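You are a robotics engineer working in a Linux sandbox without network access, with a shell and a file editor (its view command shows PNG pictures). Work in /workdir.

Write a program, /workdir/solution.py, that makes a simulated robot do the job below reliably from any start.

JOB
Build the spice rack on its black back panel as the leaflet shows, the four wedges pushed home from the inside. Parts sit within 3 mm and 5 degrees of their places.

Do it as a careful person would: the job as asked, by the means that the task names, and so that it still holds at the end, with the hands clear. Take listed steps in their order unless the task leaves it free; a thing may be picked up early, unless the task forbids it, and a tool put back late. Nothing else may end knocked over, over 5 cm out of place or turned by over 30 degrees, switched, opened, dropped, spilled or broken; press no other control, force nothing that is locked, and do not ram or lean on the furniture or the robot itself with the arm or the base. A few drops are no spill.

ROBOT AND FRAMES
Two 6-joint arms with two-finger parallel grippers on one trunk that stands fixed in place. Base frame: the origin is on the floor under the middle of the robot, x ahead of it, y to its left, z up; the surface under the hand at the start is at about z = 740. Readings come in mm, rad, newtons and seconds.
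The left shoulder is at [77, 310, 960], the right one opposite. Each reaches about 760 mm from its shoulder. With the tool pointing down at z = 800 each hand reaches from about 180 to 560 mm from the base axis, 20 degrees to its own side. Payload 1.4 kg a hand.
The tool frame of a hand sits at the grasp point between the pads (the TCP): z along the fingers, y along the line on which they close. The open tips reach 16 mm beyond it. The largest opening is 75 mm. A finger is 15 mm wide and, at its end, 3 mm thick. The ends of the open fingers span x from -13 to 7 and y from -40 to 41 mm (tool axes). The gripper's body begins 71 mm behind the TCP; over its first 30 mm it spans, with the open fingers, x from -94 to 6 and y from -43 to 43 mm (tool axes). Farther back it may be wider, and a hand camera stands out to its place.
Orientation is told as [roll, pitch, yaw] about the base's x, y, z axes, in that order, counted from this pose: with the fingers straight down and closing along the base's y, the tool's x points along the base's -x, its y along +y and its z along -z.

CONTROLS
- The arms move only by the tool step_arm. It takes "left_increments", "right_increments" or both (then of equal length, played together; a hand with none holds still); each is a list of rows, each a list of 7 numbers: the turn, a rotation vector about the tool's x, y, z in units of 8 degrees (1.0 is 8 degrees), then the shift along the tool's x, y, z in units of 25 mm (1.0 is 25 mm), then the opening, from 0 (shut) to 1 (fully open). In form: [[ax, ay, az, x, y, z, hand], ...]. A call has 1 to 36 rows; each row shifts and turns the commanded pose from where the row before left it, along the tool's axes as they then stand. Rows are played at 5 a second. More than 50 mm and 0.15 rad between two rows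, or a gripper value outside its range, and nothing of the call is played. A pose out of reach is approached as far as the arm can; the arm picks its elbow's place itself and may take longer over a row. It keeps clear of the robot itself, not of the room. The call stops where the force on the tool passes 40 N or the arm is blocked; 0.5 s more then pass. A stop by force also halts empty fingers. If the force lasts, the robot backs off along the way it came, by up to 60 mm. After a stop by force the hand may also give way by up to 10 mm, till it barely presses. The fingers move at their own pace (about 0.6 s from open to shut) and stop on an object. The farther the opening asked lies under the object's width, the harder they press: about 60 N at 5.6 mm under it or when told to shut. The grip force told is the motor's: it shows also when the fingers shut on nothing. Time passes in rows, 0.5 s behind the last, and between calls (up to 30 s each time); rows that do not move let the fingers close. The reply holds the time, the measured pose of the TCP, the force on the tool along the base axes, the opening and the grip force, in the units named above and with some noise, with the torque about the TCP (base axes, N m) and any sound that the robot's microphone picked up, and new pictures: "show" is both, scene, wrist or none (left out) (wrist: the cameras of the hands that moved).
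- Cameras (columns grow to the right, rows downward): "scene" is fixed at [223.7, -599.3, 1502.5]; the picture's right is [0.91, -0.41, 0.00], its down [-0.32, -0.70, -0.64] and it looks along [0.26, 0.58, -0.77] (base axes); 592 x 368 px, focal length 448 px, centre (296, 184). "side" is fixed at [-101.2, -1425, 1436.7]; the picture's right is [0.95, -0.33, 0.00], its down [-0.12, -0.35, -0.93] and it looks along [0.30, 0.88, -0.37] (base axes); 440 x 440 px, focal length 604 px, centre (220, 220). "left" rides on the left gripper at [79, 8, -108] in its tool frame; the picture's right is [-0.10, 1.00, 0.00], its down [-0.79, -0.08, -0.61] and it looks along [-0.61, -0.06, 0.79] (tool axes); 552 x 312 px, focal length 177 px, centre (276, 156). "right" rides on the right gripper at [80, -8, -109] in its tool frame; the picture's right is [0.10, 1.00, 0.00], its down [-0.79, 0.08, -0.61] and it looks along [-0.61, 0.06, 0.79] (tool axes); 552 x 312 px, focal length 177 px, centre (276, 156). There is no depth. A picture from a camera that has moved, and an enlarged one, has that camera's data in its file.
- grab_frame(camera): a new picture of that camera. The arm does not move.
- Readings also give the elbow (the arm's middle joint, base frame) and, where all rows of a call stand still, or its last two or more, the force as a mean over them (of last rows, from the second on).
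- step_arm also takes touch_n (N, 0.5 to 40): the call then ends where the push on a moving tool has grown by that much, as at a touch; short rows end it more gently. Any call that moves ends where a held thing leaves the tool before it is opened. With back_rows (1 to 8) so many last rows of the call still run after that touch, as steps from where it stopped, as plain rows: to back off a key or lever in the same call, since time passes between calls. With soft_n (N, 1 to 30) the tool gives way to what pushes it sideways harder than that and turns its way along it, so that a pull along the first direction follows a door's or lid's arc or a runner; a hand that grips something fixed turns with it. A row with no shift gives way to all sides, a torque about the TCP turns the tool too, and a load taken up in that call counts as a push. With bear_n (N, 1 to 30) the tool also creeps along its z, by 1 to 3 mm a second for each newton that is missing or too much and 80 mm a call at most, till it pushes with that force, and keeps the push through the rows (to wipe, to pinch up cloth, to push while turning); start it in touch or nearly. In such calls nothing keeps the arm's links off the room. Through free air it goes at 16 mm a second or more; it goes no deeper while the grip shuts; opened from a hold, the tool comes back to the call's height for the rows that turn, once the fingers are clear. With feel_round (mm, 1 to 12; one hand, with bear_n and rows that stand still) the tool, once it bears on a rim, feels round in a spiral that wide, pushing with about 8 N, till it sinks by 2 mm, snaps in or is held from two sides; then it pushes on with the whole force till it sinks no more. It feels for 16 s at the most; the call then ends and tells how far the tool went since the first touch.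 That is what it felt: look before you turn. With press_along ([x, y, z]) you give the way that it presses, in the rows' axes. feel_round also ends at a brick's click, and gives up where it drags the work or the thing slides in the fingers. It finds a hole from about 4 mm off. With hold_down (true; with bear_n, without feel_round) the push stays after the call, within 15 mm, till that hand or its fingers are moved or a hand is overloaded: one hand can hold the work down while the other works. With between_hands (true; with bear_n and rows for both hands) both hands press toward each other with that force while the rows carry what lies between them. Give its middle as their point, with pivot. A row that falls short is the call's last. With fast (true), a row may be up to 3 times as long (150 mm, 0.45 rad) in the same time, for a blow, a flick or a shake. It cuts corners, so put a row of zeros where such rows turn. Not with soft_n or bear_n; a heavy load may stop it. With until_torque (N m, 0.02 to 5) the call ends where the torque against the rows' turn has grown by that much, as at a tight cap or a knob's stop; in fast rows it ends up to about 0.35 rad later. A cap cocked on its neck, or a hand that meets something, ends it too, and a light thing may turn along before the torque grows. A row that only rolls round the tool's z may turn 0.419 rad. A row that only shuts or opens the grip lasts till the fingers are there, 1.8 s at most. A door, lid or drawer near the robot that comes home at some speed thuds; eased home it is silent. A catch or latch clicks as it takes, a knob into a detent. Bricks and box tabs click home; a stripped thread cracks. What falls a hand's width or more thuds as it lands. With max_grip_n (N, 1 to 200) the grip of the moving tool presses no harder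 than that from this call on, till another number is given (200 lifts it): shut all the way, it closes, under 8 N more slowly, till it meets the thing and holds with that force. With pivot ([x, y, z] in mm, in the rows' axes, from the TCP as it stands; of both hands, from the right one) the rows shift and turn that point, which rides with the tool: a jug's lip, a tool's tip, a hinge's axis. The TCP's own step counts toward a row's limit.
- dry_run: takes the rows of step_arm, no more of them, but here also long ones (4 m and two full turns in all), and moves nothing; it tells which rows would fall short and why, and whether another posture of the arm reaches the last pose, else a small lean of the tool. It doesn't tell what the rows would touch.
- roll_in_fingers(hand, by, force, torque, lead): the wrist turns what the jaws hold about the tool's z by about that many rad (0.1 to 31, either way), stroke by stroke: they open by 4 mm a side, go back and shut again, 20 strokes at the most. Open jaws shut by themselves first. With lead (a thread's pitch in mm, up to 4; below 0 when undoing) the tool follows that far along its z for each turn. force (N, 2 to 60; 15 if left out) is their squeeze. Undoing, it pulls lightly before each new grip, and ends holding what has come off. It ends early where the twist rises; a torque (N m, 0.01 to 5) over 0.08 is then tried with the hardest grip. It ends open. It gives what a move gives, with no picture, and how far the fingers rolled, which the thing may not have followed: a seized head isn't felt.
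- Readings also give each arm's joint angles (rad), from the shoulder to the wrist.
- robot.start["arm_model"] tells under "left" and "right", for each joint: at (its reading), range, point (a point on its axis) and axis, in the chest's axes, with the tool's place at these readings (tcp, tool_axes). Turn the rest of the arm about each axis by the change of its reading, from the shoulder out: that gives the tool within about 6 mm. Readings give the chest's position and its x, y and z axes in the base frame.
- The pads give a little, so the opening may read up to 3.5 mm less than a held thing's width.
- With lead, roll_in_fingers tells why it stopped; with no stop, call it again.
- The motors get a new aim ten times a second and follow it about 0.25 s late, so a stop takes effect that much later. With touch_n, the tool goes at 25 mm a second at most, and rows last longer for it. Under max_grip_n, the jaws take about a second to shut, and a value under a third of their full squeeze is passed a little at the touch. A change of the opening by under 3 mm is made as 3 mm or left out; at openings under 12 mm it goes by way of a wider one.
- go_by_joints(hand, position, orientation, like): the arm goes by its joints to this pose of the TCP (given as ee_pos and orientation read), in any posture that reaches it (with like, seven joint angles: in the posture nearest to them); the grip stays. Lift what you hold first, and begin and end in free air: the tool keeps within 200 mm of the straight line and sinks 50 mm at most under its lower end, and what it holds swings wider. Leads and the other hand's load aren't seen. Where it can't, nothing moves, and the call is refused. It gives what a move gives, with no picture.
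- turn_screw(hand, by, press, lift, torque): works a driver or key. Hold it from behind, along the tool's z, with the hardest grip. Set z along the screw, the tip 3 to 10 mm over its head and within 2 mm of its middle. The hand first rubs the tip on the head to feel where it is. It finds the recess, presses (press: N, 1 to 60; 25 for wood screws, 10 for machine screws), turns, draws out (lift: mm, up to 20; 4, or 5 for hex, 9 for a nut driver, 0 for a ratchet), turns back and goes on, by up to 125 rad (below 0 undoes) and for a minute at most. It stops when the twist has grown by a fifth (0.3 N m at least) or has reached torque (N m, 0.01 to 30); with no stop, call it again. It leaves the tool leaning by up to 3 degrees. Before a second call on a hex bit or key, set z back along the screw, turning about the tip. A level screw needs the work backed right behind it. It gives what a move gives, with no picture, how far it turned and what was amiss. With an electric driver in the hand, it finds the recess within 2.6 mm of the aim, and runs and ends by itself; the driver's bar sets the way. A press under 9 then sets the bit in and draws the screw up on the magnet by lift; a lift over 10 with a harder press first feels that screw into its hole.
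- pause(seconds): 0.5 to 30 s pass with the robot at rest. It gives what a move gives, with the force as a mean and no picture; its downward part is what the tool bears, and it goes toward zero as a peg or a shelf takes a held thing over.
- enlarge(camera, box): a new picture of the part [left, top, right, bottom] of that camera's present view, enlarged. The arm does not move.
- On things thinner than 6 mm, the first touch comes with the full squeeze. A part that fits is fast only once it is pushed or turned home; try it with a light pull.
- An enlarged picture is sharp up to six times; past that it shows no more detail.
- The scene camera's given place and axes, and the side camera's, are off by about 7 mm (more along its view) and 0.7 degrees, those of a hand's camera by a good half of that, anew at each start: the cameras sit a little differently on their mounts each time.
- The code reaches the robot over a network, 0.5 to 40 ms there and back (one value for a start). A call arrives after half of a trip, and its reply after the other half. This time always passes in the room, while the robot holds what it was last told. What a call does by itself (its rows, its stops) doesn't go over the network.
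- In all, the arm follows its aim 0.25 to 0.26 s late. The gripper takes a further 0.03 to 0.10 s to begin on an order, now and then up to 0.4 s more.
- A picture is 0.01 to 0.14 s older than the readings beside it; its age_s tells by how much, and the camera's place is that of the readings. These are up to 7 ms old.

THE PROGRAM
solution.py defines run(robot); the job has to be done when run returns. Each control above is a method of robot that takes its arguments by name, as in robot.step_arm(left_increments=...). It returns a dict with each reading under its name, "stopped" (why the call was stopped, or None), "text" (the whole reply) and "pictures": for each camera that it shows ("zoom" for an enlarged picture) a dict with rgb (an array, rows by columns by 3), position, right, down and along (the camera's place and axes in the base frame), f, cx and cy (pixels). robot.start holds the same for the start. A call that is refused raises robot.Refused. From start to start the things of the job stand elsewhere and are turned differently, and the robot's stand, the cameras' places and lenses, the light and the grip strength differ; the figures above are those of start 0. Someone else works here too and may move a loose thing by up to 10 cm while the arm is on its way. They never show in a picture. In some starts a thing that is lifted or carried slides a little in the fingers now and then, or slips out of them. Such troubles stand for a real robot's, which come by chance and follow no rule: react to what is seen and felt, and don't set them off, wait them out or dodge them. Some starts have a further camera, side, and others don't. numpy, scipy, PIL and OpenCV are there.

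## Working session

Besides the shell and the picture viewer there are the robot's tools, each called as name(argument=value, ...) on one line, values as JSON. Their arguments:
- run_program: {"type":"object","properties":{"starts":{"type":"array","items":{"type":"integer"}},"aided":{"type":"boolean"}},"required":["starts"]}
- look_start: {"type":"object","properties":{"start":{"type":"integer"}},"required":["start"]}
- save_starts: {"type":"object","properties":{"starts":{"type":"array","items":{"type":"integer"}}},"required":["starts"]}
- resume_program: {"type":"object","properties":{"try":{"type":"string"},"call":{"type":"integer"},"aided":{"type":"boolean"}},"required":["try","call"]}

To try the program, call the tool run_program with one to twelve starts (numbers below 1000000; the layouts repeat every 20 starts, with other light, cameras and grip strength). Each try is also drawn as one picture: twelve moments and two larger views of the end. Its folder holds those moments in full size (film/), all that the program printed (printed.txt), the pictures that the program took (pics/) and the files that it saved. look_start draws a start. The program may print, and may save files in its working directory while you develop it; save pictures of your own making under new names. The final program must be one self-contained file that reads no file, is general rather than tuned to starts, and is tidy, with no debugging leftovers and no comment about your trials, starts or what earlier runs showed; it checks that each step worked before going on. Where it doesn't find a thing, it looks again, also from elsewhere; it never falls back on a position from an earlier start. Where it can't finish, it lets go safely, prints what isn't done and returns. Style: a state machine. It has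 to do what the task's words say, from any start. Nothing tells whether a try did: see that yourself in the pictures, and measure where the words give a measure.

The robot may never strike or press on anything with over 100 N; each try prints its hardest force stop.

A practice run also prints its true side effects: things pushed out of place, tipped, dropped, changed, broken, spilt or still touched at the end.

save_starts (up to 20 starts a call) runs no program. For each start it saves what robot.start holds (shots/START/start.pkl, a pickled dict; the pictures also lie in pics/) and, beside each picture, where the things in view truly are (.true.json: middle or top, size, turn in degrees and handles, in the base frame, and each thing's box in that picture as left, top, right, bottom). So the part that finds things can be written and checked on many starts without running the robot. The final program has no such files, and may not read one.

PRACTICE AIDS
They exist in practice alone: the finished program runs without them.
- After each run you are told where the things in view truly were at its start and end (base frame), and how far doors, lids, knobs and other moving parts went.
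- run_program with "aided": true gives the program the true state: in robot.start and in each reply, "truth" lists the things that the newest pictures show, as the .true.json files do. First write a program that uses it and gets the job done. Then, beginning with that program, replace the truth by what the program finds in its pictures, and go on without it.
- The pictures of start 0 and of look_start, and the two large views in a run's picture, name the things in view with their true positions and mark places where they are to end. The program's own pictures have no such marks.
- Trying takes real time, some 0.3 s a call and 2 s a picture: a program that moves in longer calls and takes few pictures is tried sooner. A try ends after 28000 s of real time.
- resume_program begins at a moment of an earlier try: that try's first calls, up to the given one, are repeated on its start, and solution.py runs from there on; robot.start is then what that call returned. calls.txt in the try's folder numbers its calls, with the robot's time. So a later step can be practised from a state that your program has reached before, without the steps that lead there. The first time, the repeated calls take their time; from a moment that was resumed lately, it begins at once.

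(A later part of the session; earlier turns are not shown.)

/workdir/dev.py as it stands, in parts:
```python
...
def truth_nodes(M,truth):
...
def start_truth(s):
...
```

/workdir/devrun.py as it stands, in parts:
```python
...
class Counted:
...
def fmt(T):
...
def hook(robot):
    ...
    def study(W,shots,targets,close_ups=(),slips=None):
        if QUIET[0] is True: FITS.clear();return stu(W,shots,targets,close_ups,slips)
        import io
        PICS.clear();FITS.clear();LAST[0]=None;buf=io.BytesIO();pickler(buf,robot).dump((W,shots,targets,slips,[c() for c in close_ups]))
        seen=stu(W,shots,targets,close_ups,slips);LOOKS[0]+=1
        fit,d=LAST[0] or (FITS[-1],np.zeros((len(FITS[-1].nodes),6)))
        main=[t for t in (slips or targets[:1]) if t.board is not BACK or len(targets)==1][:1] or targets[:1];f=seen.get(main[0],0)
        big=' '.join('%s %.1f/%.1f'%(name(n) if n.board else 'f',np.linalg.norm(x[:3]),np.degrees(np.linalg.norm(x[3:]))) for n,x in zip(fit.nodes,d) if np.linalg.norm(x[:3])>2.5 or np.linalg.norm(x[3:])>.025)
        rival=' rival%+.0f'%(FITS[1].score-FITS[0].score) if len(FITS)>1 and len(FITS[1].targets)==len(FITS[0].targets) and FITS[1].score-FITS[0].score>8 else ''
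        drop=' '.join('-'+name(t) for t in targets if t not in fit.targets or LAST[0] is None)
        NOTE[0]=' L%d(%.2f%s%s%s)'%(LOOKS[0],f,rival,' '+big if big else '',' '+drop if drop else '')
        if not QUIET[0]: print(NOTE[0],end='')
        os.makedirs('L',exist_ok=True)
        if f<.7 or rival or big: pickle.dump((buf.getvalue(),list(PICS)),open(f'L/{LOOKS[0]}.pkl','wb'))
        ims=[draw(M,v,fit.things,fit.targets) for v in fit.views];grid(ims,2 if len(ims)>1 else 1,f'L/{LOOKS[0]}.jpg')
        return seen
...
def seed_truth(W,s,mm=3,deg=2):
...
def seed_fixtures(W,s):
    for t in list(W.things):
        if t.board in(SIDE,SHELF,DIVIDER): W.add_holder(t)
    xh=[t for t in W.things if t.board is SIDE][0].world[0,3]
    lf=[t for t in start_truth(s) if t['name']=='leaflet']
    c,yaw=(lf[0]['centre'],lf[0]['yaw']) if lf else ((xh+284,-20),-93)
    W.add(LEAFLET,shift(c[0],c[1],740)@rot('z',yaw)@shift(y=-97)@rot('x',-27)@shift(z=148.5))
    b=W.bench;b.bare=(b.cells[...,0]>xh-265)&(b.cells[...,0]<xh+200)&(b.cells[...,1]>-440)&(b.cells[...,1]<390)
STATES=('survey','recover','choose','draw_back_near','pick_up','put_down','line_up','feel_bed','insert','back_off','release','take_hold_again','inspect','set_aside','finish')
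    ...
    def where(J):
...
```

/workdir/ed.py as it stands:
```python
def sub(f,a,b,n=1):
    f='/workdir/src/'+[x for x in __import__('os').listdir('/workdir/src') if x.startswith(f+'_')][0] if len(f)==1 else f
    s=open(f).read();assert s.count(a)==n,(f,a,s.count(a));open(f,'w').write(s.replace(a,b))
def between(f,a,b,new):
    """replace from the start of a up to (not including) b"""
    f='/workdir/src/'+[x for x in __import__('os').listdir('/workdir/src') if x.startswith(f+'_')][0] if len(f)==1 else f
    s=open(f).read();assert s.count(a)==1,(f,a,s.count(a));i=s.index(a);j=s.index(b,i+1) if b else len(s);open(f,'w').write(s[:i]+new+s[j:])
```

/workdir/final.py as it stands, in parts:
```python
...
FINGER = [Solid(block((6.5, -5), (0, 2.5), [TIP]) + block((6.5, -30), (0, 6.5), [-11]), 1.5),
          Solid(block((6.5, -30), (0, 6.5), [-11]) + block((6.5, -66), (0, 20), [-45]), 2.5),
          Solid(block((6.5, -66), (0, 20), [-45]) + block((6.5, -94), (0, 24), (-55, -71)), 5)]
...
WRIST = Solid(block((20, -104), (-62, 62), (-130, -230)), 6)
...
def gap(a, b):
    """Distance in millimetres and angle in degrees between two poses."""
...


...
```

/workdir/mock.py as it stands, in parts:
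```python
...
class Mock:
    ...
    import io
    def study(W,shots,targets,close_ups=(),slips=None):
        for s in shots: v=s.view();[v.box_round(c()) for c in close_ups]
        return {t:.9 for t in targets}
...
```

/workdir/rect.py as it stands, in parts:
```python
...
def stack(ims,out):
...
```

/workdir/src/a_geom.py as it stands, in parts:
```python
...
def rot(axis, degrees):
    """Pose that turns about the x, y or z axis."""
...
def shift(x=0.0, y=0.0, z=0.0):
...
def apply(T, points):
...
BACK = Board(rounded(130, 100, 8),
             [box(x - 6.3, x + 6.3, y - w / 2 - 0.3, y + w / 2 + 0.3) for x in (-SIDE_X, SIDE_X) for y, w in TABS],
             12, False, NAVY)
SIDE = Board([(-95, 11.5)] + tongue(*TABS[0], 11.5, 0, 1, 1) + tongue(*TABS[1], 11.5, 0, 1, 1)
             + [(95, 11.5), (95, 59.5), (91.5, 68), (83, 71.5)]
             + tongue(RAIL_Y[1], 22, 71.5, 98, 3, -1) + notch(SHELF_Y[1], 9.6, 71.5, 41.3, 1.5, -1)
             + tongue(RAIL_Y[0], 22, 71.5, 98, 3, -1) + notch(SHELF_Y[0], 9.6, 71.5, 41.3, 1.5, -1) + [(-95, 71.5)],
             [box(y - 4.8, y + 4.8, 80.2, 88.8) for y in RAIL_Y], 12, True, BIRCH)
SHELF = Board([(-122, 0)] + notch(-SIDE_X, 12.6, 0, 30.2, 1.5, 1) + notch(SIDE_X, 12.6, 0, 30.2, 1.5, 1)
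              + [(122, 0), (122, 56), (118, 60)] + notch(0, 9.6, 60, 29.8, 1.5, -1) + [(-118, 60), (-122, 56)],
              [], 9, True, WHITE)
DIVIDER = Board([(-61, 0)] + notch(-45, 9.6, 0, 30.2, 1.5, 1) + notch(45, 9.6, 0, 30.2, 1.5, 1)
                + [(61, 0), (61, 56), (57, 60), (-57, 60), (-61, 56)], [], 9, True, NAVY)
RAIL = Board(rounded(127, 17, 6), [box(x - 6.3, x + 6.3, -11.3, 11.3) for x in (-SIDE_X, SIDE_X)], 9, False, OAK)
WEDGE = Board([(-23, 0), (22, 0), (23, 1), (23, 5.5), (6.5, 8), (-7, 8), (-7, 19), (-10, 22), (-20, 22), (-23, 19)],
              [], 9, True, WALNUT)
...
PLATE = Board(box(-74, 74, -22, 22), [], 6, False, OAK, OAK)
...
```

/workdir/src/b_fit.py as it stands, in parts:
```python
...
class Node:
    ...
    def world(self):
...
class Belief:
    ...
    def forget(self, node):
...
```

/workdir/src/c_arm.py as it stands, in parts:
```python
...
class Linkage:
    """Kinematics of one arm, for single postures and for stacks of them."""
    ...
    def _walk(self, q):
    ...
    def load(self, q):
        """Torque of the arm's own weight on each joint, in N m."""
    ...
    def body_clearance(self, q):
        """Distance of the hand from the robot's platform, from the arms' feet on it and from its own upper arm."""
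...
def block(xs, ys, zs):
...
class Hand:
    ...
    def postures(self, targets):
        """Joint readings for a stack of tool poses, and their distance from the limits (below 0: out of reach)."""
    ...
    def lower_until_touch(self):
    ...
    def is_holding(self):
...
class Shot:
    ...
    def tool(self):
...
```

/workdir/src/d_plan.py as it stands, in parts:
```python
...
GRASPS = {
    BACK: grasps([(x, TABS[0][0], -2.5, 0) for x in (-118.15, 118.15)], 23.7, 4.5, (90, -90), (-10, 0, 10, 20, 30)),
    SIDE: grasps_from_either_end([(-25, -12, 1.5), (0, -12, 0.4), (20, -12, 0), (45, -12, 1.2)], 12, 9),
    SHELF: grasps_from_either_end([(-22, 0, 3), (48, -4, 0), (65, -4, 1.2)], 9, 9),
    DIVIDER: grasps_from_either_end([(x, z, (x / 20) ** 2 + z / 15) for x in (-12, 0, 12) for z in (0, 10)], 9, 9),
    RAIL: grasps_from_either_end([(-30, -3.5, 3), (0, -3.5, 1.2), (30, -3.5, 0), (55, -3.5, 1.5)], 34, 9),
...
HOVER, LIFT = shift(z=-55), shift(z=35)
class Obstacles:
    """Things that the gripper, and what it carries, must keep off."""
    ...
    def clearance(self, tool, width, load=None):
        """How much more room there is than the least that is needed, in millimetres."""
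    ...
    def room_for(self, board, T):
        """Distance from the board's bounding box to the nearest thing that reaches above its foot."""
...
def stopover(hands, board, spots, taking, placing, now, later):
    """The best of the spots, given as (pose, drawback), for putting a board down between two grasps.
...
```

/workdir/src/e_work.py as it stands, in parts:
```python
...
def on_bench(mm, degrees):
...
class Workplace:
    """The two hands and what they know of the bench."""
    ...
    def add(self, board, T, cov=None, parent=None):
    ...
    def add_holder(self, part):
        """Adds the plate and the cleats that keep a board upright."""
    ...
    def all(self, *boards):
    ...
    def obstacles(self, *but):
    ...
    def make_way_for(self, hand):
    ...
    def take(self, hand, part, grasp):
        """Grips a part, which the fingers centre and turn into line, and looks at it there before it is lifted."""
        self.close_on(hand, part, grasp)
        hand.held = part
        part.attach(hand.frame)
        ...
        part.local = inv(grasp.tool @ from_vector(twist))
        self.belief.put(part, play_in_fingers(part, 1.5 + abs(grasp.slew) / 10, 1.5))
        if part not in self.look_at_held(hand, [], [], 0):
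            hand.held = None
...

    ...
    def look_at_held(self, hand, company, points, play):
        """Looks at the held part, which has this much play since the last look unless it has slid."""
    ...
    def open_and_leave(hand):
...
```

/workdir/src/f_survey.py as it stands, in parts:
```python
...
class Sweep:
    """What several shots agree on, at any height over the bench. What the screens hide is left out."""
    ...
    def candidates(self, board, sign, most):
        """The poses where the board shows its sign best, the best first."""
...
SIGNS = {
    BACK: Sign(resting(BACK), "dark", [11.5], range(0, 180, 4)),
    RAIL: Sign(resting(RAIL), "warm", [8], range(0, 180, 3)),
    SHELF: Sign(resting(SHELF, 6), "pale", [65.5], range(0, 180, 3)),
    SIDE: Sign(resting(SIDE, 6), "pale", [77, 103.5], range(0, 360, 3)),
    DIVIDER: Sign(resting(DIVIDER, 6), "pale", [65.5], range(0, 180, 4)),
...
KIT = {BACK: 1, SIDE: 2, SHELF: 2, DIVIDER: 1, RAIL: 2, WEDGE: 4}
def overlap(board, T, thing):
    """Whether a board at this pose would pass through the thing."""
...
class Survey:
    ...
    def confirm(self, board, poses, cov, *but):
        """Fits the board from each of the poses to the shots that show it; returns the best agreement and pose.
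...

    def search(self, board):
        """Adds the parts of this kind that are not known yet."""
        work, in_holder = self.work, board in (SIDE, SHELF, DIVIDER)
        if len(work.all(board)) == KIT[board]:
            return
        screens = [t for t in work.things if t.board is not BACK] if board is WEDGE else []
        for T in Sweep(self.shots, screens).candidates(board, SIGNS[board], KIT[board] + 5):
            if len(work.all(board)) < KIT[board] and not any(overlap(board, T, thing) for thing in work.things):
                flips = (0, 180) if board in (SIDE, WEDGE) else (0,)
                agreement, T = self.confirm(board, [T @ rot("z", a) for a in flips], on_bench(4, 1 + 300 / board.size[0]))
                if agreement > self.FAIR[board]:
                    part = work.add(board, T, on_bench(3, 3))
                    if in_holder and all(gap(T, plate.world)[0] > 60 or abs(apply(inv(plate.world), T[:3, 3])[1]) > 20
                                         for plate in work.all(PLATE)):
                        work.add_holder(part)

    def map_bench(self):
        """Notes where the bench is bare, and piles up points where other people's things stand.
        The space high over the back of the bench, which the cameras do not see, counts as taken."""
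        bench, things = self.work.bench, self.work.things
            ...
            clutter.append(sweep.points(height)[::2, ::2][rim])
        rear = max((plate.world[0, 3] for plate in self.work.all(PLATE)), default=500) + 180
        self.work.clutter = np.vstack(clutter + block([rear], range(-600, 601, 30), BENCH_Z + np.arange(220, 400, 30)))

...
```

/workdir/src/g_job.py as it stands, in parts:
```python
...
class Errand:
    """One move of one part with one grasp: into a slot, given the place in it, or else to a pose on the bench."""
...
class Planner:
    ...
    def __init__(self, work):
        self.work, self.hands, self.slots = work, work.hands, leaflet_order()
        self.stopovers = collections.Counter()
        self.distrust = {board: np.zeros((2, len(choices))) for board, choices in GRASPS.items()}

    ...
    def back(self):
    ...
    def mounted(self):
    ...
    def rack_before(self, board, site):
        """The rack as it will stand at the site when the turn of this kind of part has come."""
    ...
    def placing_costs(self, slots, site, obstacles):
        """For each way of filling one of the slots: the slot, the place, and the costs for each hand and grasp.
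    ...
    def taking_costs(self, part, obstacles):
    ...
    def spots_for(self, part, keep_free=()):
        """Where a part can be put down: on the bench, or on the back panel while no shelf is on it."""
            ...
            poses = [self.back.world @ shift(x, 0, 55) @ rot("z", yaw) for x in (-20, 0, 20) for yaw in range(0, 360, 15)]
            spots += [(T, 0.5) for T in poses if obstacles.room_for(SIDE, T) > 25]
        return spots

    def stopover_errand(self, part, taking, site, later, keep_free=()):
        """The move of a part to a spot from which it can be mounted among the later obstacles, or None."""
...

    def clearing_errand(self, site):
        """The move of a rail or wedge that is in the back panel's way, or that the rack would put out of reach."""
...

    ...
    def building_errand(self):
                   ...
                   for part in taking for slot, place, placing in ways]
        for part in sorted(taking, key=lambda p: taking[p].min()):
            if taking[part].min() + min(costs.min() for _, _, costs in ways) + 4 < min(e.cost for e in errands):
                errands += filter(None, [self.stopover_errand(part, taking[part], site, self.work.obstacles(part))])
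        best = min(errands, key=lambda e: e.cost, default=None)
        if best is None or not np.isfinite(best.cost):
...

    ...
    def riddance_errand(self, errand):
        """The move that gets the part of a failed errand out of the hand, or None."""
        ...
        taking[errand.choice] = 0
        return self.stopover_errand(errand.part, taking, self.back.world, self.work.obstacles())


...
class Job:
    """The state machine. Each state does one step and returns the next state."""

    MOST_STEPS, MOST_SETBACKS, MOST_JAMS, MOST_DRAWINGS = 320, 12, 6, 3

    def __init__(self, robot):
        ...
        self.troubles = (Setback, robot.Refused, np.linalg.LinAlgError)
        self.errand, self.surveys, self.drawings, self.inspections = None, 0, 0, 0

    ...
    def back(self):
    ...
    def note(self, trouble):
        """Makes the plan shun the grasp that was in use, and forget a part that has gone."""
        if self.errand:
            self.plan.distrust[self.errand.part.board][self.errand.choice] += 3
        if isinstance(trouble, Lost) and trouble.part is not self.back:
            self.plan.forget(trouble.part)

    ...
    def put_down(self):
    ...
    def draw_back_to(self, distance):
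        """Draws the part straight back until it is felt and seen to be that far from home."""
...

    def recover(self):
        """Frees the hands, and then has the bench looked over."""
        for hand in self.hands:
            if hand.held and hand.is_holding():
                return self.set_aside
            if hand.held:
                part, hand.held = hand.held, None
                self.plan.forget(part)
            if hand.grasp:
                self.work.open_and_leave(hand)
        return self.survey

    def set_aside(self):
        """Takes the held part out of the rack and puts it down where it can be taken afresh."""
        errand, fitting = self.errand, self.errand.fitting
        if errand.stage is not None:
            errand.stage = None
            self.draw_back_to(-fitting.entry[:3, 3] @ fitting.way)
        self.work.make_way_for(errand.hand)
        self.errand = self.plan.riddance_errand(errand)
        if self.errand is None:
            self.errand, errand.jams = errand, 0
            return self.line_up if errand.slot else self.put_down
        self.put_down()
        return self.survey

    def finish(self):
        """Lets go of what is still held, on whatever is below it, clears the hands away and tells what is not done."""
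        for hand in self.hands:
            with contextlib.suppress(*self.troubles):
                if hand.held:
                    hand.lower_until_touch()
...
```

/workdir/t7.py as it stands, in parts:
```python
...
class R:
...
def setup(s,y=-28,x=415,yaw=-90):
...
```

```bash
cd /workdir; export OMP_NUM_THREADS=1 OPENBLAS_NUM_THREADS=1; cat > e2.py <<'E'
from ed import *
sub('e',"if part not in self.look_at_held(hand, [], [], 0):","if part not in self.look_at_held(hand, [], [grasp.tool[:3, 3] - [0, 0, 14]], 0):")
sub('f',"rear = max((plate.world[0, 3] for plate in self.work.all(PLATE)), default=500) + 180","rear = np.median([t.world[0, 3] for t in self.work.all(PLATE, BACK)]) + 180")
between('f',"    def search(self, board):","    def map_bench",'''    def search(self, board):
        """Adds the parts of this kind that are not known yet. The upright boards stand in holders at first;
        later they may also stand on the bench or on the back panel."""
        work, upright = self.work, board in (SIDE, SHELF, DIVIDER)
        if len(work.all(board)) == KIT[board]:
            return
        screens = [t for t in work.things if t.board is not BACK] if board is WEDGE else []
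        for T in Sweep(self.shots, screens).candidates(board, SIGNS[board], KIT[board] + 5):
            if len(work.all(board)) < KIT[board] and not any(overlap(board, T, thing) for thing in work.things):
                in_holder = upright and len(work.all(PLATE)) < 5
                poses = [shift(z=z) @ T @ rot("z", turn) for turn in ((0, 180) if board in (SIDE, WEDGE) else (0,))
                         for z in ((0, -6, 6) if upright and not in_holder else (0,))]
                agreement, T = self.confirm(board, poses, on_bench(4, 1 + 300 / board.size[0]))
                if agreement > self.FAIR[board]:
                    part = work.add(board, T, on_bench(3, 3))
                    if in_holder and not any(overlap(board, shift(z=-10) @ T, plate) for plate in work.all(PLATE)):
                        work.add_holder(part)

''')
sub('f',"if in_holder and not any(overlap(board, shift(z=-10) @ T, plate) for plate in work.all(PLATE)):","if in_holder and all(np.linalg.norm((T - plate.world)[:2, 3]) > 25 for plate in work.all(PLATE)):")
sub('g',"""        self.stopovers = collections.Counter()
""","""        self.stopovers, self.bad_spots = collections.Counter(), []
""")
sub('g',"""            spots += [(T, 0.5) for T in poses if obstacles.room_for(SIDE, T) > 25]
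        return spots
""","""            spots += [(T, 0.5) for T in poses if obstacles.room_for(SIDE, T) > 25]
        return [(T, drawback + 6 * sum(np.all(np.array(gap(T, bad)) < (70, 50)) for bad in self.bad_spots)) for T, drawback in spots]
""")
between('g',"    def stopover_errand(","    def clearing_errand",'''    def stopover_errand(self, part, taking, site, later, keep_free=(), last=True):
        """The move of a part to a spot from which it can be mounted among the later obstacles, or None.
        If this need not be its last stopover, any spot will do where a hand that can mount it reaches it well."""
        slots = [slot for slot in self.slots if slot.board is part.board and not slot.part]
        rack = Obstacles(self.rack_before(part.board, site) + self.mounted())
        placing = np.min([costs for _, _, costs in self.placing_costs(slots, site, rack)], axis=0)
        if not last:
            placing = placing.min(1, keepdims=True) + [grasp.cost for grasp in GRASPS[part.board]]
        cost, costs, T = stopover(self.hands, part.board, self.spots_for(part, keep_free), taking, placing,
                                  self.work.obstacles(part), later)
        return None if T is None else Errand(cost + 2 + 4 * self.stopovers[part], self.hands, costs, part, T)

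''')
between('g',"        for part in sorted(taking, key","        best = min(errands","""        for last, part in itertools.product((True, False), sorted(taking, key=lambda p: taking[p].min())):
            least = taking[part].min() + min(costs.min() for _, _, costs in ways) + (4 if last else 20)
            if least < min(e.cost for e in errands):
                errands += filter(None, [self.stopover_errand(part, taking[part], site, self.work.obstacles(part), last=last)])
""")
sub('g',"""        return self.stopover_errand(errand.part, taking, self.back.world, self.work.obstacles())""",
"""        return self.stopover_errand(errand.part, taking, self.back.world, self.work.obstacles(), last=False)""")
sub('g',"""        \"\"\"Makes the plan shun the grasp that was in use, and forget a part that has gone.\"\"\"
        if self.errand:
            self.plan.distrust[self.errand.part.board][self.errand.choice] += 3
""","""        \"\"\"Makes the plan shun the grasp and the spot that were in use, and forget a part that has gone.\"\"\"
        errand = self.errand
        if errand:
            self.plan.distrust[errand.part.board][errand.choice] += 2
            self.plan.bad_spots += [errand.target] if errand.hand.held and not errand.slot else []
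""")
between('g',"    def recover(self):","    def finish(self):",'''    def recover(self):
        """Frees the hands, and then has the bench looked over."""
        for hand in self.hands:
            if hand.held and hand.is_holding():
                self.riddances += 1
                if self.riddances <= self.MOST_RIDDANCES:
                    return self.set_aside
                hand.lower_until_touch()
            if hand.held:
                part, hand.held = hand.held, None
                self.plan.forget(part)
            if hand.grasp:
                self.work.open_and_leave(hand)
        self.riddances = 0
        return self.survey

    def set_aside(self):
        """Takes the held part out of the rack and puts it down where it can be taken afresh."""
        errand, fitting = self.errand, self.errand.fitting
        if errand.stage is not None:
            errand.stage = None
            self.draw_back_to(-fitting.entry[:3, 3] @ fitting.way)
        self.work.make_way_for(errand.hand)
        self.errand = self.plan.riddance_errand(errand)
        if self.errand is None:
            self.errand, errand.jams = errand, 0
            return self.line_up if errand.slot else self.put_down
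        self.put_down()
        return self.recover

''')
sub('g',"MOST_STEPS, MOST_SETBACKS, MOST_JAMS, MOST_DRAWINGS = 320, 12, 6, 3","MOST_STEPS, MOST_SETBACKS, MOST_JAMS, MOST_DRAWINGS, MOST_RIDDANCES = 320, 14, 6, 3, 2")
sub('g',"self.errand, self.surveys, self.drawings, self.inspections = None, 0, 0, 0","self.errand, self.surveys, self.drawings, self.riddances, self.inspections = None, 0, 0, 0, 0")
sub('devrun.py',"def study(W,shots,targets,close_ups=(),slips=None):","def study(W,shots,targets,close_ups=(),slips=None,turns=(0,)):")
sub('devrun.py',"stu(W,shots,targets,close_ups,slips)","stu(W,shots,targets,close_ups,slips,turns)",2)
sub('mock.py',"def study(W,shots,targets,close_ups=(),slips=None):","def study(W,shots,targets,close_ups=(),slips=None,turns=0):")
sub('devrun.py',"    b=W.bench;b.bare=","    W.clutter=np.array(block([xh+180],range(-600,601,30),740.+np.arange(220,400,30)))\n    b=W.bench;b.bare=")
E
python3 e2.py; (python3 mock.py 0 1 2 3 4 5 6 7 8 9 > v/m0.txt 2>&1 &) ; python3 mock.py 10 11 12 13 14 15 16 17 18 19 > v/m1.txt 2>&1; sleep 20; cat v/m0.txt v/m1.txt
```

```text
The spice rack is built.
0 52s Lra>(440,344,180)5t8 Rra>(520,-396,180)5t8 Rba>(414,-28,-89)2t0 Lsi1t8 Lsi3t24 Rsh1t8 Rsh1t8 Ldi1t8 Rra1t8 Lra2t16 Rwe>(360,-280,89)4t8 Rwe1t4 Lwe>(360,200,-90)5t24 Lwe2t4 Lwe>(520,340,180)9t38s16 Lwe2t12 Rwe>(360,-372,59)10t38s-32 Rwe2t8
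Setback: no wedge is in sight and in reach
Setback: no wedge is in sight and in reach
Not done: 1 x wedge
1 40s Lra>(520,308,0)4t8 Lra>(288,224,-90)5t16 Rba>(388,-80,-89)2t0 Lsi1t8 Lsi>(388,-60,-15)5t8 Rsi1t8 Rsh1t8 Rsh1t8 Ldi1t8 Lra1t8 Rra2t16 Rwe1t8 Lwe1t8 Rwe1t4
The spice rack is built.
2 46s Lra>(544,348,0)5t8 Rra>(544,-368,15)5t8 Rba>(414,-28,89)3t20 Lsi>(304,224,75)5t8 Lsi1t8 Lsi>(413,-47,-44)5t8 Rsi2t16 Rsh1t8 Rsh2t16 Ldi1t16 Rra1t8 Lra1t16 Lwe1t8 Rwe1t4 Rwe2t0 Lwe>(360,200,-90)7t32s16 Lwe2t8
The spice rack is built.
3 47s Rba>(414,-28,-89)2t0 Lsi1t8 Lsi3t24 Rsh1t8 Rsh1t8 Ldi1t8 Rra1t8 Rra2t8 Lwe2t4 Rwe>(360,-360,-90)4t8 Rwe1t4 Rwe>(520,-368,-90)6t24s16 Rwe2t8 Lwe>(520,340,180)10t38s-32 Lwe2t12
The spice rack is built.
4 55s Rra>(528,-360,180)4t8 Rra>(308,236,75)7t16 Rwe>(360,-380,89)4t8 Rba>(414,-28,-89)2t10 Lsi1t8 Lsi3t24 Rsh1t8 Rsh1t8 Ldi1t8 Rra1t8 Lra2t16 Rwe1t8 Lwe1t8 Lwe>(284,-280,-90)7t32 Rwe2t8 Rwe>(284,280,-90)9t38s16 Lwe2t12
Setback: no wedge is in sight and in reach
Setback: no wedge is in sight and in reach
Not done: 1 x wedge
5 60s Lra>(440,340,180)5t8 Rra>(520,-392,180)5t8 Rwe>(360,-340,-120)12t44s48 Rba>(414,-28,89)2t10 Lsi>(413,-7,-89)5t8 Rsi2t16 Lsi>(320,192,59)5t8 Lsi1t8 Rsh1t8 Rsh2t16 Ldi1t16 Rra1t8 Lra1t8 Rwe1t8 Rwe2t8 Lwe>(360,200,-90)11t32 Lwe2t4
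The spice rack is built.
6 55s Lra>(280,208,75)5t0 Rwe>(360,-360,-90)5t8 Rba>(414,-28,-89)2t0 Lsi1t8 Lsi3t24 Rsh1t8 Rsh1t8 Ldi1t8 Rra1t8 Rra2t16 Rwe1t4 Lwe5t-10 Lwe>(280,164,-90)6t8 Rwe2t12 Rwe>(280,280,-90)8t38 Lwe2t12
The spice rack is built.
7 48s Rra>(304,-280,-75)5t8 Rba>(414,-28,-89)2t10 Lsi1t8 Lsi3t24 Rsh1t8 Rsh1t8 Ldi1t8 Rra1t8 Lra6t24 Lwe1t8 Lwe3t12 Rwe>(360,-280,89)4t8 Rwe1t4 Rwe>(360,-280,89)5t8 Rwe2t8
Setback: no rail is in sight and in reach
Setback: no rail is in sight and in reach
Not done: 2 x rail, 4 x wedge
10 16s Lsi1t0 Lsi2t16 Rsh1t8 Rsh1t8 Ldi1t8
The spice rack is built.
11 46s Lra>(520,344,180)5t8 Rra>(280,208,-90)6t16 Rba>(388,-80,-89)2t0 Lsi1t8 Lsi>(392,-60,-14)5t8 Rsi1t8 Rsh1t8 Rsh1t8 Ldi1t8 Lra1t8 Rra2t16 Rwe1t8 Lwe2t4 Lwe>(284,120,-90)5t8 Rwe2t8 Rwe>(360,120,-149)7t24 Lwe3t16
The spice rack is built.
12 45s Lra>(340,240,59)5t8 Rra>(304,-280,105)5t8 Rba>(414,-28,-89)2t10 Lsi1t8 Lsi3t24 Rsh1t8 Rsh1t8 Ldi1t8 Rra1t8 Lra2t16 Lwe1t8 Rwe1t8 Rwe>(360,-280,89)5t8 Rwe2t8 Lwe>(360,280,-90)8t24 Lwe2t12
The spice rack is built.
13 58s Lra>(340,240,59)5t8 Rra>(520,-392,0)5t16 Rwe>(360,-324,119)4t4 Rba>(414,-28,-89)2t10 Lsi1t8 Lsi3t24 Rsh1t8 Rsh1t8 Ldi1t8 Rra1t8 Lra2t16 Rwe1t8 Rwe>(360,-280,89)5t8 Rwe2t8 Lwe>(360,280,-90)4t8 Lwe1t8 Lwe>(360,200,-90)10t44s16 Lwe3t8
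Setback: no wedge is in sight and in reach
Setback: no wedge is in sight and in reach
Not done: 1 x wedge
14 45s Rra>(488,-356,15)5t8 Rba>(414,-28,-89)2t0 Lsi1t8 Lsi3t24 Rsh1t8 Rsh1t8 Ldi1t8 Rra1t8 Rra2t8 Lwe1t8 Rwe>(360,-360,-90)5t0 Rwe1t4 Rwe>(520,-368,-90)9t24s32 Rwe2t8
The spice rack is built.
15 37s Lra>(520,340,0)5t16 Rba>(414,-28,-89)2t0 Lsi1t8 Lsi3t24 Rsh1t8 Rsh1t8 Ldi1t8 Lra1t8 Rra2t16 Lwe1t8 Rwe3t0 Rwe>(360,-280,89)5t16 Rwe2t8 Lwe>(360,280,89)5t0 Lwe2t12
The spice rack is built.
16 46s Lra>(496,340,0)5t8 Rra>(336,-296,119)6t16 Rba>(414,-28,-89)2t10 Lsi1t8 Lsi3t24 Rsh1t8 Rsh1t8 Ldi1t8 Lra1t8 Rra1t8 Lwe1t8 Rwe2t0 Rwe3t4 Lwe>(360,280,89)5t0 Lwe2t12
The spice rack is built.
17 29s Rba>(414,-28,-89)2t0 Lsi1t8 Lsi3t24 Rsh1t8 Rsh1t8 Ldi1t8 Rra2t8 Lra3t24 Lwe1t8 Rwe1t4 Rwe2t8 Lwe2t12
The spice rack is built.
18 58s Lra>(352,228,59)5t8 Rra>(376,-376,180)7t8 Rba>(388,-80,-89)2t0 Lsi1t8 Lsi>(388,-60,-15)5t8 Rsi1t8 Rsh1t8 Rsh1t8 Ldi1t8 Lra1t8 Rra1t0 Rwe1t8 Lwe2t4 Lwe>(284,124,-90)8t38 Rwe2t8 Rwe>(360,112,-149)13t16 Lwe3t12
The spice rack is built.
19 57s Lra>(276,236,89)6t8 Rra>(304,-280,105)5t8 Rba>(414,-28,-89)2t0 Lsi1t8 Lsi3t24 Rsh1t8 Rsh1t8 Ldi1t8 Rra1t8 Lra2t16 Rwe1t8 Lwe2t4 Rwe>(360,-280,89)5t8 Rwe2t8 Lwe>(360,280,89)5t0 Lwe2t12
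```

```bash
cd /workdir; export OMP_NUM_THREADS=1 OPENBLAS_NUM_THREADS=1; cat v/m0.txt | tail -4; cat > t14.py <<'E'
from t7 import *
for s,xy in ((1,(695,181)),(5,(708,268)),(5,(681,360)),(14,(641,319)),(8,(657,348)),(4,(659,339))):
    J,W=setup(s);p=min(W.all(WEDGE),key=lambda t:np.hypot(*(t.world[:2,3]-xy)));h=W.hands[0]
    O=W.obstacles(p);wall=Obstacles([],W.clutter);W.clutter=np.zeros((0,3));c=J.plan.taking_costs(p,W.obstacles(p))[0]
    xh=W.all(PLATE)[0].world[0,3];dy=np.mean([t.world[1,3] for t in W.all(PLATE)])-29
    print(s,fmt(p.world),'xh',xh,'dy %.0f'%dy)
    for k in np.argsort(c)[:6]:
        if np.isfinite(c[k]):
            g=GRASPS[WEDGE][k];T=p.world@g.approach;w=apply(LIFT@T,WRIST.corners);w2=apply(T@HOVER,WRIST.corners)
            print('   %.1f t%.0f slew%d w%d'%(c[k],-np.degrees(np.arcsin(g.approach[2,0])),g.slew,g.width),'wall',np.round([wall.clearance(t,30) for t in(T,T@HOVER,LIFT@T)]),'wrist x-xh max %.0f y %.0f..%.0f ztop %.0f'%(max(w[:,0].max(),w2[:,0].max())-xh,w[:,1].min()-dy,w[:,1].max()-dy,w2[:,2].max()))
s=10
J=Job(R(s));W=J.work;seed_truth(W,s,0,0);seed_fixtures(W,s);W.back=W.all(BACK)[0]
for p in W.all(RAIL):
    print(fmt(p.world))
    for h in W.hands:
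        q,m=h.postures([p.world@g.tool for g in GRASPS[RAIL]]);print(np.sort(m)[::-1][:8],np.sort(h.linkage.body_clearance(q)[m>-1])[::-1][:8])
E
python3 t14.py
```

```text
The spice rack is built.
7 48s Rra>(304,-280,-75)5t8 Rba>(414,-28,-89)2t10 Lsi1t8 Lsi3t24 Rsh1t8 Rsh1t8 Ldi1t8 Rra1t8 Lra6t24 Lwe1t8 Lwe3t12 Rwe>(360,-280,89)4t8 Rwe1t4 Rwe>(360,-280,89)5t8 Rwe2t8
The spice rack is built.
8 54s Rra>(340,240,-120)6t32 Rra>(304,-280,105)5t8 Rba>(414,-28,-89)2t10 Lsi1t8 Lsi3t24 Rsh1t8 Rsh1t8 Ldi1t8 Rra1t8 Lra2t16 Rwe1t8 Lwe2t4 Rwe>(360,-280,89)5t8 Rwe2t8 Lwe>(440,340,180)11t16 Lwe2t12
1 (695.0 181.0 751.0 | 0.0 0.0 -15.0) xh 500.0 dy -50
   2.4 t38 slew0 w9 wall [11. 15. -7.] wrist x-xh max 187 y 178..347 ztop 1088
   3.1 t38 slew16 w9 wall [15. 15. -1.] wrist x-xh max 174 y 169..297 ztop 1088
   3.6 t38 slew-16 w9 wall [ -3.   5. -18.] wrist x-xh max 206 y 185..390 ztop 1088
   3.9 t44 slew-16 w9 wall [ 5. 11. -8.] wrist x-xh max 190 y 195..401 ztop 1073
   4.7 t38 slew32 w9 wall [ 5. 15. -7.] wrist x-xh max 192 y 118..292 ztop 1088
   5.3 t44 slew-32 w9 wall [ -8.  -1. -16.] wrist x-xh max 208 y 212..438 ztop 1073
5 (708.0 268.0 751.0 | 0.0 0.0 7.0) xh 500.0 dy 0
   2.5 t38 slew0 w9 wall [  7.  15. -11.] wrist x-xh max 191 y 180..326 ztop 1088
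   2.7 t38 slew0 w9 wall [ -3.   7. -18.] wrist x-xh max 204 y 182..328 ztop 1087
   2.8 t38 slew16 w9 wall [ -7.   3. -21.] wrist x-xh max 211 y 132..320 ztop 1088
   3.1 t38 slew-16 w9 wall [  2.  12. -11.] wrist x-xh max 196 y 206..358 ztop 1088
   3.6 t38 slew-32 w9 wall [-10.   3. -16.] wrist x-xh max 213 y 213..406 ztop 1088
   3.8 t44 slew-32 w9 wall [  9.  11. -15.] wrist x-xh max 196 y 221..415 ztop 1073
5 (681.0 360.0 751.0 | 0.0 0.0 63.0) xh 500.0 dy 0
   2.8 t44 slew-16 w9 wall [ -1.   6. -11.] wrist x-xh max 202 y 144..370 ztop 1073
   3.2 t38 slew-16 w9 wall [-11.  -5. -19.] wrist x-xh max 215 y 160..384 ztop 1088
   4.0 t30 slew0 w9 wall [ 5. 15.  3.] wrist x-xh max 177 y 203..411 ztop 1105
   4.4 t38 slew-32 w9 wall [  1.   6. -12.] wrist x-xh max 200 y 192..396 ztop 1088
   4.6 t15 slew0 w9 wall [-10.   0. -12.] wrist x-xh max 202 y 275..453 ztop 1116
   5.1 t32 slew-32 w9 wall [-14.  -4. -21.] wrist x-xh max 216 y 204..406 ztop 1100
14 (641.0 319.0 751.0 | 0.0 0.0 134.0) xh 450.0 dy 0
   1.6 t38 slew0 w9 wall [-27. -22. -34.] wrist x-xh max 243 y 268..491 ztop 1088
   1.9 t32 slew16 w9 wall [-34. -20. -34.] wrist x-xh max 243 y 249..448 ztop 1100
   1.9 t44 slew0 w9 wall [-19. -11. -27.] wrist x-xh max 230 y 282..507 ztop 1073
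   2.2 t38 slew16 w9 wall [-15.  -8. -28.] wrist x-xh max 226 y 258..461 ztop 1088
   2.2 t32 slew0 w9 wall [-32. -27. -35.] wrist x-xh max 246 y 265..484 ztop 1098
   2.3 t38 slew0 w9 wall [-27. -13. -27.] wrist x-xh max 233 y 278..501 ztop 1087
8 (657.0 348.0 751.0 | 0.0 0.0 94.0) xh 500.0 dy 0
   3.5 t15 slew0 w9 wall [14. 15.  8.] wrist x-xh max 166 y 264..430 ztop 1116
   3.5 t15 slew0 w9 wall [14. 15.  8.] wrist x-xh max 174 y 223..394 ztop 1116
   3.6 t0 slew0 w9 wall [14. 15. 11.] wrist x-xh max 168 y 303..438 ztop 1100
   3.6 t0 slew0 w9 wall [14. 15.  7.] wrist x-xh max 174 y 217..353 ztop 1100
   4.2 t30 slew0 w9 wall [15. 15. 12.] wrist x-xh max 171 y 313..504 ztop 1105
   4.4 t30 slew0 w9 wall [14. 14.  4.] wrist x-xh max 184 y 151..344 ztop 1105
4 (659.0 339.0 751.0 | 0.0 0.0 7.0) xh 500.0 dy 0
   1.1 t24 slew0 w9 wall [ 4. 12. -7.] wrist x-xh max 185 y 258..403 ztop 1109
   1.1 t32 slew0 w9 wall [15. 15.  9.] wrist x-xh max 160 y 254..400 ztop 1100
   1.4 t38 slew0 w9 wall [15. 15. 15.] wrist x-xh max 142 y 251..397 ztop 1088
   1.8 t32 slew-16 w9 wall [15. 15.  7.] wrist x-xh max 165 y 274..425 ztop 1100
   1.8 t32 slew16 w9 wall [ 8. 15. -1.] wrist x-xh max 179 y 213..399 ztop 1100
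   1.9 t32 slew0 w9 wall [ 9. 15.  1.] wrist x-xh max 174 y 256..401 ztop 1098
(226.0 82.0 744.5 | 0.0 0.0 -95.0)
[-0.   -0.01 -0.01 -0.01 -0.01 -0.01 -0.02 -0.03] [4.68 4.11 3.66 3.2  3.07 2.85 2.32 2.31]
[ 0.01 -0.   -0.01 -0.01 -0.02 -0.02 -0.02 -0.03] [5.77 4.42 3.64 3.3  3.28 3.11 2.09 1.79]
(218.0 -194.0 744.5 | 0.0 0.0 -96.0)
[-0.02 -0.03 -0.03 -0.04 -0.04 -0.05 -0.05 -0.05] [ 1.98  1.14  0.19  0.04 -0.38 -0.74 -1.23 -2.11]
[-0.04 -0.05 -0.06 -0.06 -0.07 -0.08 -0.08 -0.09] [ 0.21 -1.17 -1.19 -2.46 -2.76 -3.09 -3.81 -4.47]
```

```bash
cd /workdir; grep -n -E "rail|TEXT|Setback" runs/032_start70/log.txt | cut -c1-260 | head -20; grep -c "robot's body" runs/03[012]_start*/log.txt; grep -h "robot's body" runs/032_start6[0-5]/log.txt runs/032_start6[7-9]/log.txt runs/032_start7*/log.txt | sed 's/.*TEXT/TEXT/' | cut -c1-200 | head -30
```

```text
31:choose 4s right rail u-30 turn0 tilt8 cost 0.9 from (227 82|85) SLOT (0 -32|180)
32: pick_up c376 TEXT c378 right hand : row 12 (row 12: the arm would meet the robot's body; short by 14.0 mm and 0.0 rad)
34: insert0 c396 home*3 L47(0.87)[2.2 1.1 27.8|4.9 0.7 61.5] Fz1 push[2.2 0.9 23.8|4.8 0.8 57.0][-3.8 1.2 19.4|-0.7 1.7 55.7][-3.9 -0.8 16.4|-2.9 1.7 36.8] L48(0.74 rival+12 rail 1.4/3.1)[-2.1 -0.3 22.6|-1.9 2.1 32.1] Fz-2 ->1
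35: insert1 c414 home*2 L49(0.74)[-0.6 -0.5 19.7|-0.4 -0.2 30.4] Fz-1 push[3.2 0.6 25.4|3.2 0.4 24.4][-3.6 1.5 21.2|-3.5 1.4 25.6][-1.3 1.6 22.5|-1.3 1.3 24.9][-1.6 1.1 22.9|-1.6 1.5 22.3] L50(0.76 rail 1.2/2.7)[-2.2 0.1 17.8|-2.0 0.4 27.1] Fz6 ->1 push[1.8 0.
37: insert1 c441 home*7 L56(0.83)[0.4 0.0 22.3|0.6 -0.4 31.0] Fz-0 push[5.4 -0.3 30.3|5.5 -0.7 24.3][1.2 0.3 27.7|1.2 -0.2 25.7][3.1 0.2 28.6|3.1 -0.3 24.5][2.6 -0.3 29.3|2.7 -0.4 23.3] L57(0.80 rail 0.8/1.7)[2.7 -0.8 26.4|2.7 -1.0 26.5] Fz6 ->0 push[6.8 1.1 3
43:choose 1s left rail u30 turn180 tilt16 cost 1.7 from (219 -196|83) SLOT (0 58|180)
44: pick_up c564 L67(0.82) L68(0.79) TEXT c575 left hand : row 2 (row 2: the arm would meet the robot's body; short by 6.0 mm and 0.0 rad)
45: TEXT c576 left hand : row 1 (row 1: the arm would meet the robot's body; short by 19.0 mm and 0.0 rad)
46: TEXT c577 left hand : row 1 (row 1: the arm would meet the robot's body; short by 18.0 mm and 0.0 rad)
47: TEXT c578 left hand : row 1 (row 1: the arm would meet the robot's body; short by 17.0 mm and 0.0 rad)
48:Setback: a rail is not where it was
51: survey c581 67s back(384 -18 746|-89) wedge(503 309 751|-164) wedge(212 279 751|101) wedge(317 -352 751|87) wedge(519 -359 751|-128) rail(219 -193 744|84)
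52:choose 3s left rail u30 turn180 tilt8 cost 2.1 from (219 -193|84) SLOT (0 58|180)
53: pick_up c613 TEXT c615 left hand : row 21 (row 21: the arm would meet the robot's body; short by 16.0 mm and 0.0 rad)
54: L69(0.84) TEXT c619 left hand : row 3 (row 3: the arm would meet the robot's body; short by 7.0 mm and 0.0 rad)
55: TEXT c620 left hand : row 1 (row 1: the arm would meet the robot's body; short by 8.0 mm and 0.0 rad)
56: L70(0.81) TEXT c624 left hand : row 1 (row 1: the arm would meet the robot's body; short by 7.0 mm and 0.0 rad)
57:Setback: the left arm fell short
60: survey c626 70s back(384 -18 746|-89) wedge(503 309 751|-164) wedge(212 279 751|101) wedge(317 -352 751|88) wedge(519 -359 751|-128) rail(219 -196 744|83)
61:choose 2s left rail u30 turn180 tilt24 cost 2.7 from (219 -196|83) SLOT (0 58|180)
runs/031_start40/log.txt:0
runs/031_start41/log.txt:0
runs/031_start42/log.txt:0
runs/031_start44/log.txt:0
runs/031_start45/log.txt:0
runs/031_start50/log.txt:0
runs/032_start60/log.txt:0
runs/032_start61/log.txt:0
runs/032_start62/log.txt:0
runs/032_start63/log.txt:0
runs/032_start64/log.txt:0
runs/032_start65/log.txt:0
runs/032_start66/log.txt:28
runs/032_start67/log.txt:0
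runs/032_start68/log.txt:0
runs/032_start69/log.txt:0
runs/032_start70/log.txt:10
runs/032_start71/log.txt:0
TEXT c378 right hand : row 12 (row 12: the arm would meet the robot's body; short by 14.0 mm and 0.0 rad)
TEXT c575 left hand : row 2 (row 2: the arm would meet the robot's body; short by 6.0 mm and 0.0 rad)
TEXT c576 left hand : row 1 (row 1: the arm would meet the robot's body; short by 19.0 mm and 0.0 rad)
TEXT c577 left hand : row 1 (row 1: the arm would meet the robot's body; short by 18.0 mm and 0.0 rad)
TEXT c578 left hand : row 1 (row 1: the arm would meet the robot's body; short by 17.0 mm and 0.0 rad)
TEXT c615 left hand : row 21 (row 21: the arm would meet the robot's body; short by 16.0 mm and 0.0 rad)
TEXT c619 left hand : row 3 (row 3: the arm would meet the robot's body; short by 7.0 mm and 0.0 rad)
TEXT c620 left hand : row 1 (row 1: the arm would meet the robot's body; short by 8.0 mm and 0.0 rad)
TEXT c624 left hand : row 1 (row 1: the arm would meet the robot's body; short by 7.0 mm and 0.0 rad)
TEXT c830 left hand : row 16 (row 16: the arm would meet the robot's body; short by 5.0 mm and 0.035 rad)
```

```bash
cd /workdir; export OMP_NUM_THREADS=1 OPENBLAS_NUM_THREADS=1; cat > t12.py <<'E'
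from t7 import *
from scipy.optimize import minimize
W=Workplace(R(0));H={h.name:h for h in W.hands};D=pickle.load(open('v/D.pkl','rb'))
hit=np.array([d[3] for d in D]);T=np.array([d[1] for d in D]);short=np.array([d[4] for d in D])
J=np.array([H[d[0]].linkage._walk(d[2])[1] for d in D])
HP=Linkage.HAND[:,:3];HR=Linkage.HAND[:,3]
def seg(p,a,b):
    s=np.clip(((p-a[:,None])*(b-a)[:,None]).sum(-1)/((b-a)**2).sum(-1)[:,None],0,1)
    return np.linalg.norm(p-a[:,None]-s[...,None]*(b-a)[:,None],axis=-1)
P=HP@T[:,:3,:3].swapaxes(1,2)+T[:,None,:3,3]
col=(np.sqrt((P[...,0]-77)**2+(np.abs(P[...,1])-310)**2+(P[...,2]-990).clip(0)**2)-44-HR).min(1);up=(seg(P,J[:,1],J[:,2])-44-HR).min(1)
ok=(np.minimum(col,up)>25)&(np.abs(T[:,1,3])<330);print(ok.sum(),hit[ok].sum())
T,hit,short=T[ok],hit[ok],short[ok]
def surf(c):
    c=np.array(c);return np.vstack([a+s*(b-a) for a in c for b in c for s in(0,.25,.5)])
F=np.vstack([surf((s.corners+[0,15,0])*[1,w,1]) for s in FINGER for w in(-1,1)])
G=[np.unique(x.round(),axis=0) for x in(F,surf(block((6.5,-94),(-43,43),(-68,-101))),surf(block((75,99),(-20,20),(-109,-133))))]
Q=[g@T[:,:3,:3].swapaxes(1,2)+T[:,None,:3,3] for g in G]
def parts(v):
    X0,Z0,Z1=v[:3];out=[]
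    for p,m in zip(Q,v[3:]):
        d=np.stack([p[...,0]-X0,np.maximum(p[...,2]-Z0,Z1-p[...,2])],-1);out.append((np.linalg.norm(d.clip(0),axis=-1)+d.max(-1).clip(None,0)).min(1)-m)
    return np.stack(out,1)
def cost(v):
    c=parts(v).min(1);return np.log1p(np.exp(np.where(hit,c,-c)/3)).sum()
r=minimize(cost,[165,850,790,10,10,10],method='Nelder-Mead',options=dict(maxfev=700));print(r.x,r.fun)
c=parts(r.x);m=c.min(1)
for t in(-10,-5,-2,0,2,5,10,15): print(t,'missed',((m>t)&(hit==1)).sum(),'false',((m<=t)&(hit==0)).sum())
for k in np.flatnonzero(((m>4)&(hit==1))|((m<-4)&(hit==0))): print(hit[k],fmt(T[k]),'short %.0f'%short[k],c[k].round())
print('shorts',np.sort(short[hit==1])[:20])
print([(s,[int(t.world[0,3]-setup(s)[1].all(PLATE)[0].world[0,3]) for t in truth_nodes(M,start_truth(s)) if t.board is RAIL]) for s in range(20)])
E
python3 t12.py
```

```text
1116 237
[156.75 857.36 794.32  17.93  10.58  -0.64] 64.85336224670851
-10 missed 70 false 1
-5 missed 39 false 6
-2 missed 23 false 10
0 missed 14 false 13
2 missed 7 false 18
5 missed 2 false 35
10 missed 0 false 55
15 missed 0 false 88
0 (250.5 284.2 791.7 | 180.0 33.5 125.4) short 0 [ 18.  17. -10.]
0 (211.5 75.4 812.8 | 180.0 26.9 158.0) short 0 [-6.  4.  8.]
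1 (221.6 -101.5 800.8 | -180.0 9.7 -112.6) short 7 [ 5. 10. 35.]
0 (183.6 -189.1 803.3 | 180.0 3.3 168.7) short 0 [-8.  6. 50.]
1 (224.7 -33.0 786.0 | 180.0 22.4 82.8) short 4 [ 7. 14. 63.]
1 (224.1 -320.5 811.1 | 180.0 30.1 93.1) short 4 [ 9. 14. 40.]
0 (175.6 214.7 884.2 | -180.0 -7.4 -159.1) short 0 [ -5.  85. 145.]
0 (204.0 -46.9 808.5 | 180.0 20.9 162.4) short 0 [-7.  3. 18.]
0 (173.8 -80.5 824.5 | 180.0 -3.1 173.9) short 0 [-10.  26.  81.]
shorts [4. 4. 4. 4. 4. 5. 5. 5. 5. 5. 6. 6. 6. 6. 7. 7. 7. 7. 7. 7.]
[(0, [-172, -191]), (1, [-204, -180]), (2, [-179, -182]), (3, [-172, -175]), (4, [-188, -159]), (5, [-203, -200]), (6, [-173, -174]), (7, [110, -176]), (8, [-138, -201]), (9, [-169, -166]), (10, [-174, -182]), (11, [-183, -194]), (12, [-171, -181]), (13, [-165, -168]), (14, [-159, -190]), (15, [-226, -155]), (16, [-196, -168]), (17, [-172, -190]), (18, [-189, -179]), (19, [-162, -177])]
```

```bash
cd /workdir; grep -h -B1 -A1 -E "stopped" runs/032_start66/log.txt runs/032_start70/log.txt | cut -c1-300 | head -30; grep -h -E "^choose.*left wedge.*from \((5[0-9][0-9]|6[0-9][0-9]|7[0-9][0-9]) [123][0-9][0-9]" runs/032_start*/log.txt /dev/null -H| cut -c1-200
```

```text
choose 7s left wedge u-18 turn0 tilt8 cost 5.3 from (569 323|71) to (252 -40|-90)
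 pick_up c727 TEXT c729 stopped in row 11 (left hand): the arm was blocked (forearm on something outside); the commanded pose is now the measured one
Setback: the left arm was stopped: stopped in row 11 (left hand): the arm was blocked (forearm on something outside); the commanded pose is now the measured one

--
choose 9s left wedge u-18 turn180 tilt8 cost 1.3 from (503 309|-164) SLOT (-101 -32|180)
 pick_up c792 TEXT c794 stopped in row 9 (left hand): the arm was blocked (forearm on something outside); the commanded pose is now the measured one
Setback: the left arm was stopped: stopped in row 9 (left hand): the arm was blocked (forearm on something outside); the commanded pose is now the measured one

 recover c794
 survey c794 TEXT c795 stopped in row 2 (left hand): the arm was blocked; the commanded pose is now the measured one
 1s back(385 -19 745|-89) wedge(503 309 751|-164) wedge(212 279 751|101) wedge(519 -358 751|-128)Setback: the left arm was stopped: stopped in row 2 (left hand): the arm was blocked; the commanded pose is now the measured one

runs/032_start60/log.txt:choose 11s left wedge u-18 turn0 tilt16 cost 4.9 from (621 310|-15) to (312 200|60)
runs/032_start60/log.txt:choose 9s left wedge u-18 turn180 tilt32 cost 6.8 from (647 256|160) to (360 200|-150)
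runs/032_start61/log.txt:choose 2s left wedge u-18 turn0 tilt38 cost 12.9 from (696 181|-16) to (360 200|60)
runs/032_start62/log.txt:choose 7s left wedge u-18 turn0 tilt32 cost 8.7 from (669 199|-18) to (360 200|-90)
runs/032_start64/log.txt:choose 3s left wedge u-18 turn180 tilt8 cost 1.9 from (530 345|-94) SLOT (-101 58|180)
runs/032_start64/log.txt:choose 4s left wedge u-18 turn0 tilt24 cost 5.6 from (659 338|7) to (292 -200|-60)
runs/032_start65/log.txt:choose 9s left wedge u-18 turn0 tilt32 cost 6.3 from (710 267|6) to (296 -200|-60)
runs/032_start65/log.txt:choose 9s left wedge u-15 turn0 tilt38 slew-16 cost 7.9 from (683 360|63) to (360 200|-90)
runs/032_start66/log.txt:choose 7s left wedge u-18 turn0 tilt8 cost 5.3 from (569 323|71) to (252 -40|-90)
runs/032_start66/log.txt:choose 4s left wedge u-18 turn0 tilt16 cost 5.3 from (567 323|71) to (252 -40|-90)
runs/032_start67/log.txt:choose 7s left wedge u-18 turn180 tilt8 cost 1.4 from (540 367|-155) SLOT (-101 -32|180)
runs/032_start68/log.txt:choose 9s left wedge u0 turn-90 tilt32 cost 11.6 from (656 348|94) to (360 200|120)
runs/032_start68/log.txt:choose 4s left wedge u-15 turn180 tilt16 cost 12.1 from (666 360|95) to (360 156|-150)
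runs/032_start69/log.txt:choose 8s left wedge u-18 turn0 tilt38 cost 7.3 from (677 215|-43) to (300 -200|-60)
runs/032_start70/log.txt:choose 9s left wedge u-18 turn180 tilt8 cost 1.3 from (503 309|-164) SLOT (-101 -32|180)
runs/032_start70/log.txt:choose 3s left wedge u-18 turn180 tilt16 cost 2.4 from (503 309|-165) SLOT (-101 58|180)
```

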